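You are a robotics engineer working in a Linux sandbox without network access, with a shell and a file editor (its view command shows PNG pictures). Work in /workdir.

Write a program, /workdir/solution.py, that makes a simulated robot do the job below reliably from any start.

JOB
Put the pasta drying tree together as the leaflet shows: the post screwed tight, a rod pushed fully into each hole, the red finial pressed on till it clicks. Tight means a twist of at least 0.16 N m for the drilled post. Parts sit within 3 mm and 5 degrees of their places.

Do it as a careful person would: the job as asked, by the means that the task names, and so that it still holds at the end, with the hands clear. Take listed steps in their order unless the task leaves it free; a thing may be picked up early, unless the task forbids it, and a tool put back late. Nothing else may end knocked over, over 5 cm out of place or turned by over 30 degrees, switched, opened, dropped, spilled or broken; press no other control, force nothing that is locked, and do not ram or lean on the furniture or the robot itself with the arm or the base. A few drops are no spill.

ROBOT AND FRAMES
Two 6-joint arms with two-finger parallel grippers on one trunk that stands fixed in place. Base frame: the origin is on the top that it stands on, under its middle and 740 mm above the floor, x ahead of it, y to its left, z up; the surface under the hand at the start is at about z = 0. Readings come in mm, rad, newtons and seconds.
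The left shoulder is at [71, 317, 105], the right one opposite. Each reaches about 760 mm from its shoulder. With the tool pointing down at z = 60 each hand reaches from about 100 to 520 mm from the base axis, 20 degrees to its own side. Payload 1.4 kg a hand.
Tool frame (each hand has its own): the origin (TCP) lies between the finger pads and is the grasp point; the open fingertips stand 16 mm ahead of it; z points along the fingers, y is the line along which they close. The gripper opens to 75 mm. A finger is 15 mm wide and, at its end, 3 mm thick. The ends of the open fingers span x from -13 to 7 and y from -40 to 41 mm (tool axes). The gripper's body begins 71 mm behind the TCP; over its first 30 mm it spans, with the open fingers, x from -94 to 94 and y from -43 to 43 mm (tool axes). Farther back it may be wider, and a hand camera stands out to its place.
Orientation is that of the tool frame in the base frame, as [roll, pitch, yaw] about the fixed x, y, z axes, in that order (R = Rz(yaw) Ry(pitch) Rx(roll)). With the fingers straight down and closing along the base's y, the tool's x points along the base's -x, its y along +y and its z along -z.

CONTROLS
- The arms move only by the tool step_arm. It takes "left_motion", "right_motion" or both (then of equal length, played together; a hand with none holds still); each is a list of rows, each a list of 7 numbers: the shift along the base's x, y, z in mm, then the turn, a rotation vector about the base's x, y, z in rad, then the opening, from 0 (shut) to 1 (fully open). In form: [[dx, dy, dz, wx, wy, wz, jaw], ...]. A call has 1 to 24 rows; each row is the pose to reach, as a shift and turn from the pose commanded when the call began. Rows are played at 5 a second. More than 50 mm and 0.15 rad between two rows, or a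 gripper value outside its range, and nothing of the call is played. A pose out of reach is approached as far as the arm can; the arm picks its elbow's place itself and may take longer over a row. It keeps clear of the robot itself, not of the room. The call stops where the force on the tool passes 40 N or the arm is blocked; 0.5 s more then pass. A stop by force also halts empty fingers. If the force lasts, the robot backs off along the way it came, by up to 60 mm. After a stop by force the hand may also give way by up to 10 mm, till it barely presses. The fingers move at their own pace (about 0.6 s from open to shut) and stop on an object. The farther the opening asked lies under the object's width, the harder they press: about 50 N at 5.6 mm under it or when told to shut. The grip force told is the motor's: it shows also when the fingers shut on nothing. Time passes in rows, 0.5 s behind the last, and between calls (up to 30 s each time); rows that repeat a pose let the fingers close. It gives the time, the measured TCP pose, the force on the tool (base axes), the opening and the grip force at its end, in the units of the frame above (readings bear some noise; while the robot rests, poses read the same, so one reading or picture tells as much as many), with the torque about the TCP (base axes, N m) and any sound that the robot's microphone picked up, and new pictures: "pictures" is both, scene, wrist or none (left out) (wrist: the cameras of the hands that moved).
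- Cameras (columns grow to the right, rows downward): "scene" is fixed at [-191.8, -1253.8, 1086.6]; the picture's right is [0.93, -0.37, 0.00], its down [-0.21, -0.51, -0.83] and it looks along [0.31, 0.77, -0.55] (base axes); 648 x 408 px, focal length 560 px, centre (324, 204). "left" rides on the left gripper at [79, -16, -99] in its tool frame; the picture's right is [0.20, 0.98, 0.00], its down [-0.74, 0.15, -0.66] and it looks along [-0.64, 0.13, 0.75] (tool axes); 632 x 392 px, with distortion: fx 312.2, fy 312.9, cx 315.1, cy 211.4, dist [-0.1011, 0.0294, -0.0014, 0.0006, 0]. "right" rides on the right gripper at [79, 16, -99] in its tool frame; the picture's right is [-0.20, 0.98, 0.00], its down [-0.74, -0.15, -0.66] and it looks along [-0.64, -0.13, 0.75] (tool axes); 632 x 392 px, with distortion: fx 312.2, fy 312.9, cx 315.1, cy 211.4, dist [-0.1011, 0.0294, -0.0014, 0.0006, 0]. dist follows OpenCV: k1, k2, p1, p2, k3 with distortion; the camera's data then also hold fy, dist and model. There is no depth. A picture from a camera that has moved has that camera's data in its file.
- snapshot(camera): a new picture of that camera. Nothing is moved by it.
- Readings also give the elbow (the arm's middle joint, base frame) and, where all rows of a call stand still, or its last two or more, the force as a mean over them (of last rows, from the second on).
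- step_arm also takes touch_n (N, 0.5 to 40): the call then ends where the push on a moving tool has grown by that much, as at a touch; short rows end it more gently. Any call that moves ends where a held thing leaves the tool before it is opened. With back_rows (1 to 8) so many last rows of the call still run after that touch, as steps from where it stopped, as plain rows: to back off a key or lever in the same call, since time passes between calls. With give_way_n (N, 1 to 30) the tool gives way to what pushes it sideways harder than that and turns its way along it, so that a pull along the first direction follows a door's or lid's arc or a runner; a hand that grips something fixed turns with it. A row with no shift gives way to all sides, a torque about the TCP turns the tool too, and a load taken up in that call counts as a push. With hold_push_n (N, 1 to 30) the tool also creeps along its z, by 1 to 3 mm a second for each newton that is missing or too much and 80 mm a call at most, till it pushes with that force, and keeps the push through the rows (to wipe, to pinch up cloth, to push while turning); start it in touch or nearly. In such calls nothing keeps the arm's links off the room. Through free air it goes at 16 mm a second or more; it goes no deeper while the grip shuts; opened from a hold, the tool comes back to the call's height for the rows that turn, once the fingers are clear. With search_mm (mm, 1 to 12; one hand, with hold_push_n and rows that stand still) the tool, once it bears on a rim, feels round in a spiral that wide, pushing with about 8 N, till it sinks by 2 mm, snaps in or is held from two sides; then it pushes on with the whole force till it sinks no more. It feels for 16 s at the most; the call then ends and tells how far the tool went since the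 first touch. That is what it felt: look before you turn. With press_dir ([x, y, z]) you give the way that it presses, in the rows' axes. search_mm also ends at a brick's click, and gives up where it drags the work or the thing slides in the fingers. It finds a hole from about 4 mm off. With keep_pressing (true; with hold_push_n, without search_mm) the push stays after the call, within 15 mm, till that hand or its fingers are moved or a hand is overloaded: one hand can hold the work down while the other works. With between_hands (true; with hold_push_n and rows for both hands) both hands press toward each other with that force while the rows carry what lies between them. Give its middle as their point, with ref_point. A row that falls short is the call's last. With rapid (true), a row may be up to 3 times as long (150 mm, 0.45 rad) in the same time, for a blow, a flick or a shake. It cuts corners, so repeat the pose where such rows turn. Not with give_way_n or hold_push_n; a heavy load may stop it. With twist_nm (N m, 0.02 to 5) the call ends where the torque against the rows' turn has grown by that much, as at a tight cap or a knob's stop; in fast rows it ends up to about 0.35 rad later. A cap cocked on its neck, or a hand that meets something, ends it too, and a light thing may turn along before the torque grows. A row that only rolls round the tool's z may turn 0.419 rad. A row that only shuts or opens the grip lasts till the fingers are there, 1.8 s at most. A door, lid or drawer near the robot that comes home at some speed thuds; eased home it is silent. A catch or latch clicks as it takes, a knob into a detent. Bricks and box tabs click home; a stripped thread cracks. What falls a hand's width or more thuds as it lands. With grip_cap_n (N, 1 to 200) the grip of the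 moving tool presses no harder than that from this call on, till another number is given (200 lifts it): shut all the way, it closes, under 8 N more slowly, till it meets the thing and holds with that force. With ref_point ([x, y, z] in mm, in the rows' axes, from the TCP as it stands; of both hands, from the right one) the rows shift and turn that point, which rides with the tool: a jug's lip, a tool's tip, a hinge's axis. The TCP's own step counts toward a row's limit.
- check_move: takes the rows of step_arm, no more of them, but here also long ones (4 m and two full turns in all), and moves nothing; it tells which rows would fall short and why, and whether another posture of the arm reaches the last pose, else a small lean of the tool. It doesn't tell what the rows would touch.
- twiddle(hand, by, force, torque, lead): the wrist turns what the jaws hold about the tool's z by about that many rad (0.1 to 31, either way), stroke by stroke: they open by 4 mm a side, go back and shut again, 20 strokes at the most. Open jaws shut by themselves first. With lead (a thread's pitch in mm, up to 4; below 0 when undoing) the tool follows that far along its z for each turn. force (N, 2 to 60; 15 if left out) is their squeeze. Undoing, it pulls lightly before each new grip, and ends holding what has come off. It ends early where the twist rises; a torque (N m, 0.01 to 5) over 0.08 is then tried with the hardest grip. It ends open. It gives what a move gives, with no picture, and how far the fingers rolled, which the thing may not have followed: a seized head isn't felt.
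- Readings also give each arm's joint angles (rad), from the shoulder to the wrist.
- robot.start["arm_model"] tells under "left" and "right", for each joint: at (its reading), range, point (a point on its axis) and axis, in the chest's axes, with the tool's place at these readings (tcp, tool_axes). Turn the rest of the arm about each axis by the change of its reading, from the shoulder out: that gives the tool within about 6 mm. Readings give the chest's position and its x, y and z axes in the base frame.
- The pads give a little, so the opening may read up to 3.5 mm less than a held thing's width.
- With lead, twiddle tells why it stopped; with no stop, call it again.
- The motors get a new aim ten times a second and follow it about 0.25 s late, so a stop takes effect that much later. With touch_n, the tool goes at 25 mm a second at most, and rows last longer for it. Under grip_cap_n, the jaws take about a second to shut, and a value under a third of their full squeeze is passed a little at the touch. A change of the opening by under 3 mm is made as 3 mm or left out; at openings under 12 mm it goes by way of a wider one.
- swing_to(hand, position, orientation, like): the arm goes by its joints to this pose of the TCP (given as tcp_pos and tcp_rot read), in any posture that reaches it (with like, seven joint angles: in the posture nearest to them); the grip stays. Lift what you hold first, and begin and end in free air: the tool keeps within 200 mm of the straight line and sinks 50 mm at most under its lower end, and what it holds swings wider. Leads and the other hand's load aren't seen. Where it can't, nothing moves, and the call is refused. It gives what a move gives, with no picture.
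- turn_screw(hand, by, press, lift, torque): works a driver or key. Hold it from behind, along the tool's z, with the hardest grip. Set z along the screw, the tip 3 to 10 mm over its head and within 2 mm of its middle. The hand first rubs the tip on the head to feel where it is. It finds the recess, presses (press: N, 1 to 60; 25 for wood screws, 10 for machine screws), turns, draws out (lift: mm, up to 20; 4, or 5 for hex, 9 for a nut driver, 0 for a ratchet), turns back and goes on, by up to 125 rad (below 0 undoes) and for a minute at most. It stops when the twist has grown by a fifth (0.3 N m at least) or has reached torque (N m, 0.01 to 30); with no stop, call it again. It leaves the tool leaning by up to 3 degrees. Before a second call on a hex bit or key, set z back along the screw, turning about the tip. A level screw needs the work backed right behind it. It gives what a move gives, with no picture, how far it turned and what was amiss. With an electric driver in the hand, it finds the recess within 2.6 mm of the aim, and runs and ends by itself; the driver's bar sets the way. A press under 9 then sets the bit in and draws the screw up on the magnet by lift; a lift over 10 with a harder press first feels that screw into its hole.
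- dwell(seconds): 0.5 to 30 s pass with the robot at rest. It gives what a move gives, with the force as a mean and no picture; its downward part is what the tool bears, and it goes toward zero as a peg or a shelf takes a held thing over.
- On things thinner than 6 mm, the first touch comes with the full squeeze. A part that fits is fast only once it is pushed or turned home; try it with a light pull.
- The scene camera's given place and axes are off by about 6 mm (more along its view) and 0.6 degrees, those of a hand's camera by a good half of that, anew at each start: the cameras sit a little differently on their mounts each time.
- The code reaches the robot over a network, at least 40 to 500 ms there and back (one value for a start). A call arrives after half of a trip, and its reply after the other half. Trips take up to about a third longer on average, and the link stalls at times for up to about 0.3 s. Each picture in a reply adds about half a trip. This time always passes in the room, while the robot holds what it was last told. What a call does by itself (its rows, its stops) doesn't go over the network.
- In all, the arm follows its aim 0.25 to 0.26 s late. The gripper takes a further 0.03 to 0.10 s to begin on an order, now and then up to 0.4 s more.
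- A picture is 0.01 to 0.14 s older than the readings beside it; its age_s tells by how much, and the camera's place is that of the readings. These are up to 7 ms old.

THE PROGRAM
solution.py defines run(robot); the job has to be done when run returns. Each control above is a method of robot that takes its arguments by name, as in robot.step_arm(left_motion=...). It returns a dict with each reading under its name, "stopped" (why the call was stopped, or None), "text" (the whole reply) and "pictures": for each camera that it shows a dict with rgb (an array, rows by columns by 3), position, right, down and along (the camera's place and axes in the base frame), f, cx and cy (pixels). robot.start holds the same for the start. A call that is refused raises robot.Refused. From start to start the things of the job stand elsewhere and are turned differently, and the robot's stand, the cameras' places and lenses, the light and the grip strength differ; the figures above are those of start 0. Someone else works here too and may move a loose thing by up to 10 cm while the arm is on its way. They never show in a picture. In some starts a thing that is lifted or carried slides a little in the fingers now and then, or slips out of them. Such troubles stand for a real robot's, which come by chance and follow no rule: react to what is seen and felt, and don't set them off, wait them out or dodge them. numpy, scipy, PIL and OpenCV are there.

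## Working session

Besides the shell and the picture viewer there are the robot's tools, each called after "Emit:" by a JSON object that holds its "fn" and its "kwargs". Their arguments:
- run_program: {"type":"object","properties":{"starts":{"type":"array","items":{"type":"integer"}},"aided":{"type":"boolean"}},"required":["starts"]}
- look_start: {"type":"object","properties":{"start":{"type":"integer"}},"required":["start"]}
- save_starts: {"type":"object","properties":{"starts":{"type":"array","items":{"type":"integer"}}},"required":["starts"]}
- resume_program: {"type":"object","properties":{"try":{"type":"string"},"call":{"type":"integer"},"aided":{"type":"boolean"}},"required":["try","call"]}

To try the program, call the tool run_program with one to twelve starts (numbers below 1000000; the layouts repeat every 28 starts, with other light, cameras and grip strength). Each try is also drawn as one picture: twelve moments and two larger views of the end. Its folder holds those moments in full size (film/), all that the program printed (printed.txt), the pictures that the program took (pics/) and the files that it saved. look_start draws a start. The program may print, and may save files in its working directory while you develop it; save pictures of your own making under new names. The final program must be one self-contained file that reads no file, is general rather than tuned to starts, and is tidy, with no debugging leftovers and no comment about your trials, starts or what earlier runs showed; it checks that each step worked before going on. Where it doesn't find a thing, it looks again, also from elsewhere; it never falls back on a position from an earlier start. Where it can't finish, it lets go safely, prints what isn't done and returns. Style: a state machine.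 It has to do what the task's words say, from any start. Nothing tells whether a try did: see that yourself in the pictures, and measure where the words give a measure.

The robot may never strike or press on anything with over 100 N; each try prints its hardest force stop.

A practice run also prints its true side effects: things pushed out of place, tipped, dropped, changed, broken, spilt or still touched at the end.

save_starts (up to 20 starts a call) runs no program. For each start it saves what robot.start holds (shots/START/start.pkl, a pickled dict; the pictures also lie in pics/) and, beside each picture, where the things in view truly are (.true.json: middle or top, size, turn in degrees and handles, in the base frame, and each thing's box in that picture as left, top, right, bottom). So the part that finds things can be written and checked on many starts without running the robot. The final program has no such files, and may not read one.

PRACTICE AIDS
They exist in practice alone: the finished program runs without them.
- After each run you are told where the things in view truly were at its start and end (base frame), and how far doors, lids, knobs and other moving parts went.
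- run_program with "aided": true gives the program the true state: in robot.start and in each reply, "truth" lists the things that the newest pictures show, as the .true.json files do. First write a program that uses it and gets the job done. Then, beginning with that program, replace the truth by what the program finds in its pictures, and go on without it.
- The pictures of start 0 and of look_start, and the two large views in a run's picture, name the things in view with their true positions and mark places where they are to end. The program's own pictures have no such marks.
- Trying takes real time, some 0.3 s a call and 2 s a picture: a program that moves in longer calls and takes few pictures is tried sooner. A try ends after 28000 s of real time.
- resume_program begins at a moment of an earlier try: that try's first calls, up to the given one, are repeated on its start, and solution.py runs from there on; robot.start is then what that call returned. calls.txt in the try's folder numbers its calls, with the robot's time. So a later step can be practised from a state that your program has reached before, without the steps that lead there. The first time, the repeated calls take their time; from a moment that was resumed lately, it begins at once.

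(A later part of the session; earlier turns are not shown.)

```bash
cd /workdir && ls && wc src/*.py && cat src/i_job.py
```

```text
bak
build.py
dev
dry
lay.py
mont.py
o
oo
pics
runs
shots
solution.py
src
start0
v
   212   1025   6655 src/a_geom.py
   281   1947  14059 src/b_model.py
   237   1525  11993 src/c_motion.py
    35    270   2076 src/d_survey.py
   639   4495  33406 src/e_vision.py
   164   1189   9214 src/f_world.py
   291   1754  15141 src/g_hands.py
   242   1746  14326 src/h_tree.py
   653   3952  35096 src/i_job.py
  2754  17903 141966 total


# -------------------------------------------------------------------- the job

SITE_NEAR, SITE_FAR = np.array([325.0, 100.0]), np.array([370.0, 170.0])
THREAD_TURN, FREE_DEPTH, SLACK_FORCE, PATIENCE, MOST_STEPS = 1100 * DEG, 4.0, 1.0, 9, 400


def foot_capsules(T):
    return [moved_capsule(T, capsule([x, -y, -12], [x, y, -12], 12))
            for x, y in (FOOT_RADIUS - 10) * ring(20)[:10, :2]]


class Job(TreeWork):
    """The state machine: each state is a method that returns the next state."""

    def __init__(self, robot):
        super().__init__(robot)
        self.foot = self.site = self.finial = self.around = self.entry = self.needed = None
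        self.rods, self.last_seen = [], np.array([330.0, 0, 0])
        self.standing = self.retightened = self.heard = self.clicked = False
        self.screwed = self.allowed = 0.0
        self.setbacks, self.reaches = collections.Counter(), collections.Counter()

    def neighbours(self):
        things = [c for rod in self.rods for c in ROD.capsules(rod)] + foot_capsules(self.post if self.standing else self.foot)
        return things + ([] if self.finial is None else FINIAL.capsules(self.finial))

    def downward(self, T):
        """The way around a lying cylinder that points down."""
        return heading(-self.world.up @ T[:3, :3])

    def best_rods(self, views):
        rods = sorted(find_rods(views), key=lambda rod: -rod.share)
        return [rod.T for rod in rods[:HOLES - self.filled]]

    def refind_foot(self, views, near):
        self.foot = (find_foot(views, near) or self.search(lambda more: find_foot(more, near), near)).T

    def survey(self):
        shots = survey(self.rig)
        sightings, spots = calibrate({hand: arm.model for hand, arm in self.arms.items()}, shots)
        if sightings.min() < 100:
            raise Trouble("the cameras show too little to measure the arms by")
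        self.rig.take(self.rig.reply)
        views, world = [shot[3] for shot in shots], self.world
        world.up = upright(views)
        self.foot = (find_foot(views) or self.search(find_foot, self.last_seen)).T
        world.base = self.foot[:3, 3] - FOOT_HEIGHT * world.up
        world.clutter = clutter_spheres(spots, world.height(spots))
        post, ball = find_lying_post(views), find_ball(views)
        self.post, self.finial, self.rods = post and post.T, ball and ball.T, self.best_rods(views)
        #: say('  found', post is not None, ball is not None, len(self.rods), sightings)
        return self.fetch_post

    def next_task(self):
        """The state that follows from how far the job has come."""
        if not self.standing:
            return self.set_post if self.carrier(POST) else self.fetch_post
        if not self.tight:
            return self.screw_post
        if self.filled < HOLES:
            return self.turn_tree if self.proud is None else self.check_rod
        if not self.retightened:
            return self.retighten
        if not self.crowned:
            return self.pass_finial if self.carrier(FINIAL) else self.fetch_finial
        return self.finish if self.clicked else self.press_finial

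    # The post

    def fetch_post(self):
        if self.post is None:
            self.post = self.search(find_lying_post, self.last_seen).T
        T, self.post, self.last_seen = self.post, None, apply(self.post, EZ * 150)
        self.world.things["loose post"] = POST.capsules(T)
        grasps = [Grasp(abs(along - 150) / 60 + abs(lean) + abs(pitch - 0.1),
                        crosswise(along, self.downward(T) + lean, pitch, 0), -65 * EZ, POST_JAW)
                  for along in (120, 150, 180) for lean in (0, -0.3, 0.3, -0.6, 0.6) for pitch in (-0.1, 0.1, 0.3, 0.5)]
        plans = [(self.plan_pick(hand, POST, T, grasps, self.neighbours()), hand) for hand in HANDS]
        plans = [(grasp.cost + abs(norm(self.foot[:3, 3] - ARM_BASE[hand]) - 430) / 150, grasp, hand) for grasp, hand in plans if grasp]
        if not plans:
            raise Trouble("the post is out of reach")
        _, grasp, hand = min(plans, key=lambda plan: plan[0])
        self.pick(hand, Body(BARE_POST, T, [3, 3, 3, 0.02, 0.02, 0.1], EZ * 150), POST, grasp)
        return self.set_post

    def set_post(self):
        """Stands the post on the foot's stud."""
        hand, world, up = self.carrier(POST), self.world, self.world.up
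        arm = self.arms[hand]

        def over(height, turn):
            return pose(frame_along(up) @ rot(EZ * turn), self.foot[:3, 3] + up * height) @ inv(arm.grip)

        def ease(turn):
            T = over(0, turn)
            paths = [world.approach(hand, T, back, 10, 0.1, held=NOTHING, other=NOTHING, floor=25)
                     for back in (45 * up @ T[:3, :3], POST_BACK)]
            return sum(-9 if path is None else slack(path).min() - 0.3 * abs(path[0, 4]) for path in paths)

        def watch(athwart):
            return self.look_at(OTHER[hand], np.vstack([apply(self.foot, 70 * ring(6)), self.foot[:3, 3] + 130 * up]), 230,
                                lambda o: 2 * abs(elevation(o) - 0.5) + 1.5 * abs(unit(o[:2]) @ unit(athwart[:2])))

        def measure():
            post, foot = self.in_hand(hand), Body(FOOT, self.foot, [5, 5, 2.5, 0.005, 0.005, 0])
            views, high = [self.look(OTHER[hand])], (post.T - foot.T)[:3, 3] @ up > STUD_LENGTH + 12
            if high:
                views.append(watch(views[0].eye - foot.T[:3, 3]))
            else:
                post.spread[2] = foot.spread[2] = 0.2
            fit_widely([foot, post, trusted(self.look(hand))] + [loose(view) for view in views], (12, 8, 4, 2, 1.5), ROUND_ABOUT)
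            if not foot.plain(0.5):
                self.refind_foot(views, self.foot[:3, 3])
                raise Trouble("the foot isn't where it was")
            if not post.plain():
                raise Trouble("the post isn't seen in the hand")
            grip = inv(arm.pose) @ post.T
            if high:
                arm.carry(POST, grip)
                self.foot = pose(self.foot[:3, :3], foot.T[:3, 3])
            #: V > 1 and say('   post', high, post.T[:3, 3], foot.T[:3, 3], *[t[1] for t in last_true(self, 'post', 'foot')])
            self.post = pose(self.stood_up(post.T)[:3, :3], foot.T[:3, 3])
            return shifted(self.post, up * STUD_LENGTH) @ inv(grip), up, grip[:3, 3]

        self.stand_aside(OTHER[hand])
        self.go(hand, world.reach(hand, over(40, max(np.arange(0, 360, 10) * DEG, key=ease))), floor=35)
        watch(arm.pose[:3, 1])
        self.enter(hand, measure, (4.5, 4.5, 4.5))
        self.standing, self.screwed = True, 0.0
        self.place_tree(self.post)
        self.leave(hand, Grasp(0, None, POST_BACK, POST_JAW))
        self.holder = nearer_hand(self.post[:3, 3])
        self.pusher, mirror = OTHER[self.holder], [1, SIDE[self.holder]]
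        self.site = np.clip(self.post[:2, 3] * mirror, SITE_NEAR, SITE_FAR) * mirror
        return self.screw_post

    def to_site(self, most):
        """A step of at most this length towards the place where both arms can work on the tree."""
        away = np.r_[self.site - self.post[:2, 3], 0]
        return unit(away) * min(norm(away), most)

    def screw_post(self):
        """Turns the post till it drags the pressed-down foot round, which takes well over the twist asked for.

        If glare hides the foot's grain, it turns far longer than the thread is."""
        hand, (turn, (height, yaw, pitch)) = self.best_stroke(np.pi, self.to_site(12))
        self.stand_aside(hand)
        self.withdraw(OTHER[hand])
        for share in (0.65, 0.5, 0.35, 0.2):
            poses = [on_post(self.post, height, yaw - turn * (0.5 + t), pitch) for t in np.linspace(-share, share, 8)]
            watch = self.watching_place(OTHER[hand], poses, apply(self.post, FOOT_RADIUS * ring(8)), 250,
                                        lambda o: 2 * abs(elevation(o) - 0.7), ["post"])
            if watch is not None:
                break
        self.go(OTHER[hand], watch, OPEN)
        view = self.look(OTHER[hand])
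        grain, press = None, 3.0
        for _ in range(30):
            post, foot = self.see_tree(view)
            before, grain = grain, foot_grain(view, foot.T, POST.capsules(post.T))
            if before is not None:
                dragged, match = grain_turn(before, grain)
                self.screwed += turn - dragged
                #: (V > 1 or dragged > 0.2) and say('  screwed', self.screwed / DEG, dragged / DEG, 'gap', (post.T - foot.T)[:3, 3] @ self.world.up, *[t[1:3] for t in last_true(self, 'post', 'foot')])
                unseen = match < 0.5 and self.screwed > 2 * THREAD_TURN
                if unseen or dragged > 25 * DEG and (self.screwed > THREAD_TURN or press > 10):
                    self.tight = True
                    return self.find_tree
                press = press + 4 if dragged > 25 * DEG else 0.0 if self.screwed > 1.6 * THREAD_TURN else press
            turn, place = self.plan_stroke(hand, np.pi, self.to_site(12), True) or (0, None)
            if not turn:
                raise Trouble("no room to turn the post")
            self.stroke(hand, (turn, place), press, self.to_site(12))
            view = self.look(OTHER[hand])
        raise Trouble("the post doesn't get tight")

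    def find_tree(self):
        """Looks at the tree afresh, to learn where it stands and how it is turned. Till then the arms keep well off it."""
        for hand in HANDS:
            self.stand_aside(hand)
        self.world.things["rods"] = [wide_berth(self.post)]
        near = heading(ARM_BASE[self.pusher] - self.post[:3, 3]) + self.world.random.normal(0, 0.15)
        views = [self.look_at(self.pusher, apply(self.post, [EZ * 0, EZ * POST_LENGTH]), 330,
                              lambda o: 2 * angle(o, level(near + side) + 0.5 * EZ), ["post", "rods"]) for side in (-0.5, 0.5)]
        self.refind_foot(views, self.post[:3, 3])
        self.post, self.last_seen = pose(self.post[:3, :3], self.foot[:3, 3]), self.foot[:3, 3]
        if not self.tight and vote(views, apply(self.post, np.outer(range(60, 260, 10), EZ)), stained).mean() < 0.25:
            self.standing, self.post, self.world.things = False, None, {}
        else:
            self.see_tree(*views, swing=np.pi * self.tight)
        return self.next_task()

    # The rods

    def turn_tree(self):
        """Slides and turns the tree till the next hole faces a way in which the arms are strong."""
        grip = inv(lengthwise(0).T)
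        phases = SIDE[self.pusher] * np.arange(60, 140, 4) * DEG - self.filled * HOLE_STEP
        forces = [self.plan_push(pose(rot(EZ * phase), np.r_[self.site, self.post[2, 3]]), grip)[0] for phase in phases]
        goal = phases[ndimage.gaussian_filter1d(forces, 2.5, mode="constant").argmax()]
        for strokes in range(8):
            left = (heading(self.post[:3, 0]) - goal + 0.5) % (2 * np.pi) - 0.5
            away = self.to_site(40)
            #: V > 1 and say('  left', left / DEG, away, max(forces), *[t[1:3] for t in last_true(self, 'post', 'foot')])
            if abs(left) < 0.08 and norm(away) < 14:
                break
            self.shift_tree(left, away)
        for hand in HANDS:
            self.withdraw(hand)
        return self.find_tree if strokes > 2 else self.pass_rod if self.carrier(ROD) else self.fetch_rod

    def fetch_rod(self):
        if not self.rods:
            self.rods = self.search(self.best_rods, self.last_seen)
        plans, rods = [], self.rods
        for (i, T), hand in itertools.product(enumerate(rods), HANDS):
            grasps = [Grasp(abs(along) / 30 + 1.5 * abs(lean) + abs(pitch),
                            end @ crosswise(along, self.downward(T @ end) + lean, pitch, 7.5), -60 * EZ, ROD_JAW)
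                      for end in (np.eye(4), FLIP) for along in (0, -20, 20, -55, 55)
                      for lean in (0, -0.2, 0.2, -0.4, 0.4) for pitch in (0, -0.25, 0.25, -0.5, 0.5)]
            self.rods = rods[:i] + rods[i + 1:]
            grasp = self.plan_pick(hand, ROD, T, grasps, self.neighbours())
            if grasp:
                plans.append((grasp.cost + 0.5 * (hand == self.pusher) + norm((T - self.post)[:3, 3]) / 1000, T, self.rods, hand, grasp))
        if not plans:
            self.rods = []
            self.setback("no rod is within reach")
            self.shift_tree(1.5, self.to_site(40))
            return self.fetch_rod
        _, T, self.rods, hand, grasp = min(plans, key=lambda plan: plan[0])
        self.last_seen = T[:3, 3]
        self.pick(hand, Body(ROD, T, [4, 1.5, 4, 0.01, 0.04, 0]), ROD, grasp)
        return self.turn_tree if self.setbacks[self.stage()] else self.pass_rod

    def pass_over(self, giver, offer, then):
        meeting = self.plan_meeting(giver, offer)
        if meeting is None:
            return self.grip_afresh
        self.hand_over(giver, *meeting)
        return then

    def pass_rod(self):
        """Passes the rod from hand to hand till the pusher has it lengthwise."""
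        giver, random = self.carrier(ROD), self.world.random
        for grip in self.arms[giver].grip @ [np.eye(4), FLIP]:
            if giver == self.pusher and fit_to_push(grip):
                self.arms[giver].carry(ROD, grip)
                return self.hold_post

        def offer():
            end = FLIP if random.random() < 0.5 else np.eye(4)
            if giver == self.holder or random.random() < 0.5:
                grasp = lengthwise(random.uniform(0, 2 * np.pi))
            else:
                T = crosswise(random.choice([-60, 60]), random.uniform(0, 2 * np.pi), random.uniform(-0.5, 0.5), 4)
                grasp = Grasp(0.0, T, -50 * EZ, ROD_JAW)
            return grasp._replace(T=end @ grasp.T, cost=0.5 * abs((grip @ end @ grasp.T)[1, 1]))

        return self.pass_over(giver, offer, self.pass_rod)

    def hold_post(self):
        grip = self.arms[self.pusher].grip if self.proud is None else inv(lengthwise(0, LONG_TAIL).T)
        self.allowed, place, self.around = self.plan_push(self.post, grip)
        #: V > 1 and say('  plan', self.allowed, np.array(place or 0), self.around, 'hole', heading((self.post @ hole_frame(self.filled))[:3, 2]) / DEG)
        if not self.allowed:
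            raise Trouble("the next hole is out of reach")
        palm = self.world.body(self.holder, ik(self.holder, on_post(self.post, *place)), POST_JAW, NOTHING)
        if self.world.gaps(self.pusher, self.arms[self.pusher].q, other=palm, things={}, floor=0) < 25:
            self.stand_aside(self.pusher)
< truncated lines 299-393 >
...   stuck = gain < 0.5 and force >= utmost and (twisting or depth > near_bottom)
            if home or stuck or depth > HOLE_DEPTH + 6:
                break
            twisting = depth < (near_bottom if gain < 1.2 and not twisting else HOLE_DEPTH - 13)
            if gain < 7:
                force = min(force + 3, utmost)
        #: say('  push', *LOG, 'H', (holder.pose - fk(self.holder, held))[:3, 3]); LOG.clear()
        if not sliding:
            self.rig.lean(pushes(3.0))
            raise Trouble("the rod doesn't go in")
        self.rig.relax(*HANDS)
        self.let_go(self.pusher)
        self.withdraw(self.pusher)
        self.let_go(self.holder)
        return self.check_rod

    def see_rod(self, view):
        """Fits the tree with the rod that sticks in the next hole.

        Returns the post's pose, the rod's as if it were home, and how far it stands out; None for what doesn't show."""
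        bodies, halfway = self.tree_bodies(), 14.0
        rod = Body(ROD_SIDES, self.post @ seated_rod(self.filled, halfway), [0.3, 0.3, 0, 0.03, 0.03, 0], -EZ * 74, carrier=bodies[0])
        fit_together(bodies + [rod, trusted(view)], (12, 6, 3, 2, 1.5))
        if not bodies[0].plain(0.5):
            raise Trouble("the tree isn't where it was")
        if gapes(view, bodies[0].T @ hole_frame(self.filled)):
            return bodies[0].T, None, None
        screens = view.screens + [c for body in bodies for c in body.part.capsules(body.T)]
        points, normal, offset, distinct = end_offsets(view, rod.T, 20, screens)
        slides, proud = np.arange(-60, 61), None
        if rod.plain(0.4, 10) and (distinct > 0.5).any():
            moves = (view.project(points[0] + np.outer(slides, rod.T[:3, 2])) - view.project(points[0])) @ normal[0]
            proud = halfway + np.interp(offset[0], moves, slides)
        return bodies[0].T, backed(rod.T, halfway), proud

    def look_across(self, rod, rise):
        return self.look_at(self.pusher, apply(rod, np.outer([-80, 75, 90, 105], EZ)), 200,
                            lambda o: 3 * abs(o @ rod[:3, 2]) + 2 * abs(elevation(o) - rise), ["rod", "post"])

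    def check_rod(self):
        """Looks from the side at how far the rod stands out, till two looks, or one and the push, agree on whether it is home."""
        self.place_tree(self.post)
        T = self.post @ seated_rod(self.filled, self.proud)
        told, misses = [self.proud], 0
        for rise in (0.9, 0.4, 1.3, 0.7, 1.1):
            post, seated, proud = self.see_rod(self.look_across(T, rise))
            misses += seated is None
            if misses > 1:
                self.proud, self.rods, self.last_seen = None, [], T[:3, 3]
                raise Trouble("the rod has fallen from its hole")
            told += [] if proud is None or proud < -3.5 else [proud]
            home = np.array(told) < 3.2
            if max(home.sum(), (~home).sum()) > 1 + misses:
                break
        else:
            raise Trouble("the rod's end isn't seen")
        #: say('  rod', _n(self.rig), self.filled, 'needed', self.needed, 'of', self.allowed, 'proud', np.array(told), rise, [round(norm(np.array(t[1])[:2] - p[1][:2]) - 74, 1) for t in last_true(self, 'rod') for p in last_true(self, 'post') if abs(t[1][2] - 136 - 18 * self.filled) < 8])
        if home.mean() > 0.5:
            self.filled, self.proud = self.filled + 1, None
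        else:
            self.proud = np.median(told)
            self.setback("the rod stands out")
        self.place_tree(post)
        return self.next_task() if self.proud is None else self.hold_post

    def retighten(self):
        """Drags the pressed-down foot round once more, in case the work on the rods has eased the thread."""
        hand, plan = self.best_stroke(0.6, np.zeros(3))
        self.stand_aside(OTHER[hand])
        self.stroke(hand, plan, 3.0, np.zeros(3))
        self.retightened = True
        self.see_tree(self.look(hand), swing=0.5)
        return self.find_tree

    # The finial

    def fetch_finial(self):
        world = self.world
        if self.finial is None:
            self.finial = self.search(find_ball, self.last_seen).T
        centre, self.finial = self.finial[:3, 3], None
        hand, self.last_seen = min(HANDS, key=lambda h: norm(centre - ARM_BASE[h]) + 250 * self.reaches[h]), centre
        self.reaches[hand] += 1
        self.stand_aside(OTHER[hand])
        near = heading(ARM_BASE[hand] - centre) + world.random.normal(0, 0.2)
        ways = [level(near + side) + 0.55 * EZ for side in (-1.3, 0, 1.3)] + [EZ]
        views = [self.look_at(hand, centre + 20 * ring(4), 150, lambda o: 3 * angle(o, way)) for way in ways]
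        ball = find_ball(views)
        if ball is None:
            raise Trouble("the finial isn't where it was")
        cameras = [loose(view) for view in views[:-1]] + [trusted(views[-1])]
        fit_together([ball] + cameras, (4, 3, 2))
        T = with_collar([camera.views[0] for camera in cameras], ball.T[:3, 3]).T
        #: say('  finial', T[:3, 3], 'tilt', angle(T[:3, 2], world.up) / DEG, last_true(self, 'finial'))
        grasps, direct = [], self.crowning_pitches(hand)
        for pitch in PITCHES:
            detour = (pitch not in direct) * min(1 + 2 * abs(wrap(pitch - GIVING_PITCH)), 2 + 2 * abs(pitch - UPRIGHT_PITCH))
            for around, skew in itertools.product(np.arange(0, 360, 6) * DEG, np.r_[0, 0, 0, np.arange(-5, 6) * 0.3]):
                grasp = on_finial(*world.random.uniform(-3, 3, 2) * DEG + [around, pitch], skew)
                x, y, z = world.up @ (T @ grasp.T)[:3, :3]
                if z < -0.6 and abs(y) < 0.3:
                    grasps.append(grasp._replace(cost=detour + abs(x + 0.45) + 3 * abs(y) + 5 * abs(skew)))
        grasp = self.plan_pick(hand, FINIAL, T, grasps, self.neighbours())
        if grasp is None:
            if self.post[1, 3] * SIDE[hand] > 90:
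                self.shift_tree(0.2, -45 * SIDE[hand] * EY)
            raise Trouble("the finial is out of reach")
        self.reaches.clear()
        self.pick(hand, Body(FINIAL, T, [2, 2, 2, 0, 0, 0]), FINIAL, grasp)
        return self.pass_finial if abs(grasp.T[2, 1]) < 0.4 else self.grip_afresh

    def pass_finial(self):
        """Passes the finial from hand to hand till one has it by a grip with which it can set it on.

        Such a grip is best taken from a hand that holds it from below."""
        giver, random = self.carrier(FINIAL), self.world.random
        if self.plan_crown(giver, self.arms[giver].grip) is not None:
            return self.set_finial
        pitches = np.r_[self.crowning_pitches(OTHER[giver]), GIVING_PITCH + np.linspace(-0.25, 0.25, 4)]

        def offer():
            pitch = random.choice(pitches)
            return on_finial(random.choice([-1, 1]) * random.normal(np.pi / 2, 0.2), pitch)._replace(cost=3.0 * (pitch < -1))

        return self.pass_over(giver, offer, self.pass_finial)

    def set_finial(self):
        """Sets the finial on the post's peg. Its place in the hand is measured while the post doesn't hide it.

        One camera tells distance poorly, so later tries aim a little nearer or farther."""
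        hand, up = self.carrier(FINIAL), self.world.up
        arm, top, tries = self.arms[hand], EZ * (POST_LENGTH + PEG_LENGTH), collections.deque([-5, 0, 2.5, -2.5, 5])

        def measure():
            finial, bodies = self.in_hand(hand), self.tree_bodies()
            above = (finial.T[:3, 3] - apply(self.post, top)) @ up - COLLAR_END
            if above > 15:
                fit_widely([finial, trusted(self.look(hand))], (6, 3, 2, 1.5, 1), 4 * ring(6) @ frame_along(arm.pose[:3, 1]).T)
                if not finial.plain():
                    raise Trouble("the finial isn't seen in the hand")
                arm.carry(FINIAL, inv(arm.pose) @ finial.T)
                self.slide(hand, shifted(arm.pose, (10 - above) * up))
                tries.rotate(-1)
            fit_widely(bodies + [trusted(self.look(hand))], (10, 6, 3, 2, 1.5, 1), np.outer([-6, 6], up))
            if not bodies[0].plain(0.6, 12):
                raise Trouble("the post's top isn't seen")
            end, axes = apply(arm.grip, -EZ * COLLAR_END), turn_onto((arm.pose @ arm.grip)[:3, 2], up) @ arm.pose[:3, :3]
            #: V > 1 and say('   finial', tries[0], end, angle(finial.T[:3, 2], up) / DEG, *[t[1:] for t in last_true(self, 'finial', 'post')])
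            return pose(axes, apply(bodies[0].T, top) + tries[0] * np.cross(axes[:, 1], up) - axes @ end), up, end

        self.stand_aside(OTHER[hand])
        self.go(hand, self.world.reach(hand, shifted(self.plan_crown(hand, arm.grip), 40 * up)))
        self.enter(hand, measure, (5.0, 4.0, 3.0))
        self.crowned = True
        self.leave(hand, Grasp(0, None, 10 * up @ arm.pose[:3, :3] - 40 * EZ, FINIAL_JAW))
        self.withdraw(hand)
        return self.press_finial

    def see_finial(self, hand):
        """The finial's pose on the peg as this hand sees it, and how far it is from home."""
        bodies = self.tree_bodies()
        finial = Body(FINIAL, self.post @ CROWN @ pose(p=4 * EZ), [1, 1, 6, 0.05, 0.05, 0], carrier=bodies[0])
        fit_together([finial, trusted(self.look(hand)), loose(self.look(OTHER[hand]))] + bodies, (10, 6, 3, 2, 1.5, 1))
        if bodies[0].plain(0.55) and vote([self.look(OTHER[hand])], apply(finial.T, 8 * ring(8)), red).mean() < 0.2:
            self.crowned, self.last_seen = False, self.post[:3, 3]
        if not (self.crowned and finial.plain() and bodies[0].plain(0.55)):
            raise Trouble("the finial isn't seen on the post")
        #: say('   gap', (inv(bodies[0].T @ CROWN) @ finial.T)[:3, 3], last_true(self, 'finial', 'post'))
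        return finial.T, (inv(bodies[0].T @ CROWN) @ finial.T)[2, 3]

    def press_finial(self):
        """Presses on the finial with shut fingertips, harder and harder till it clicks."""
        self.place_tree(self.post)
        up, top = self.world.up, apply(self.post @ CROWN, EZ * (BALL_TOP + 4))
        most, hand, axes, tip = self.plan_press(top)
        #: say('   press', most, hand, tip)
        arm = self.arms[hand]
        self.stand_aside(OTHER[hand])
        self.go(hand, self.world.reach(hand, pose(axes, top + 25 * up - axes @ tip)), 0.0)
        poses = [shifted(arm.pose, -depth * up) for depth in (0, 70, 140)]
        self.go(OTHER[hand], self.watching_place(OTHER[hand], poses, top - np.outer([0, 35, 70], up), 230,
                                                 lambda o: 2 * abs(elevation(o) - 0.1), ["post", "finial"]), OPEN, False)
        top = apply(self.see_finial(hand)[0], EZ * BALL_TOP)
        arm.bias = np.zeros(6)
        self.rig.creep(hand, pose(axes, top + 3 * up - axes @ tip), up, tip)
        self.rig.touching.add(hand)
        arm.grasp = Grasp(0, None, 25 * up @ axes, 0.0)
        self.rig.press(hand, -4 * up, [-3 * up], tip)
        for force in most * np.r_[np.linspace(0.3, 1, 6), 1.2, 1.4, 1.6]:
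            q = ik(hand, pose(axes, top + up * ((apply(arm.pose, tip) - top) @ up) - axes @ tip))
            try:
                self.rig.jiggle([{hand: (q, -push * up, tip)} for push in (force, min(force, most))])
            finally:
                self.heard |= any(sound in self.rig.reply["text"] for sound in ("snap", "click"))
            #: say('   press', force, apply(arm.pose, tip) - top, extra(self.rig.reply))
            if self.heard:
                break
        self.rig.relax(hand)
        self.withdraw(hand)
        gap = self.see_finial(hand)[1]
        self.clicked, self.heard = gap < (2.5 if self.heard else 0.3), False
        if not self.clicked:
            raise Trouble("the finial doesn't click home")
        return self.finish

    # Trouble and the end

    def setback(self, why):
        print(f"Trouble: {why}.")
        #: say('  TROUBLE', _n(self.rig), why, [(f.name, f.lineno) for f in traceback.extract_tb(getattr(why, '__traceback__', None))][1:])
        self.setbacks[self.stage()] += 1

    def stage(self):
        return self.standing, self.tight, self.filled, self.crowned

    def step(self, state):
        try:
            state = state()
        except (Trouble, self.rig.robot.Refused) as trouble:
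            self.setback(trouble)
            state = self.recover
        return self.give_up if state and self.setbacks[self.stage()] > PATIENCE else state

    def free_hands(self):
        """Eases off, lets go of what isn't carried and backs away."""
        if self.rig.touching:
            self.rig.relax(*self.rig.touching)
        for hand in (self.pusher, self.holder):
            arm = self.arms[hand]
            if arm.part and not arm.holds(arm.part):
                self.last_seen = arm.pose[:3, 3]
                self.post = None if arm.part is POST else self.post
                arm.carry()
            if arm.grasp and not arm.part:
                self.let_go(hand)
            self.withdraw(hand)
        self.rig.touching.clear()

    def put_back(self):
        for hand, arm in self.arms.items():
            if arm.part:
                self.post = self.post if self.standing else None
                self.lay_down(hand, self.neighbours() + ([wide_berth(self.post, 75)] if self.standing else []))
                self.last_seen = arm.pose[:3, 3]

    def grip_afresh(self):
        self.setback("the grip is of no use")
        self.put_back()
        return self.next_task()

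    def recover(self):
        if "meet the other arm" in self.rig.reply["text"]:
            for hand in [hand for hand in HANDS if hand not in self.rig.touching]:
                with contextlib.suppress(Trouble):
                    self.stand_aside(hand)
        self.free_hands()
        for hand in HANDS:
            self.rig.shake_down(hand)
        if self.setbacks[self.stage()] == 4:
            self.put_back()
        return self.survey if self.foot is None else self.find_tree if self.standing else self.next_task()

    def finish(self):
        for hand in HANDS:
            self.stand_aside(hand)
        print("The tree is put together.")

    def give_up(self):
        with contextlib.suppress(Trouble, self.rig.robot.Refused):
            self.free_hands()
        with contextlib.suppress(Trouble, self.rig.robot.Refused):
            self.put_back()
        for hand in HANDS:
            with contextlib.suppress(Trouble, self.rig.robot.Refused):
                self.stand_aside(hand)
        undone = [("the post isn't screwed tight", not self.tight), (f"{HOLES - self.filled} rods aren't in", self.filled < HOLES),
                  ("the finial isn't pressed on", not self.clicked), ("the hands may not be clear", self.clicked)]
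        print("Not done: " + "; ".join(text for text, true in undone if true) + ".")


def run(robot):
    job = Job(robot)
    state = job.survey
    for _ in range(MOST_STEPS):
        state = job.step(state)
        if state is None:
            return
    job.give_up()
```

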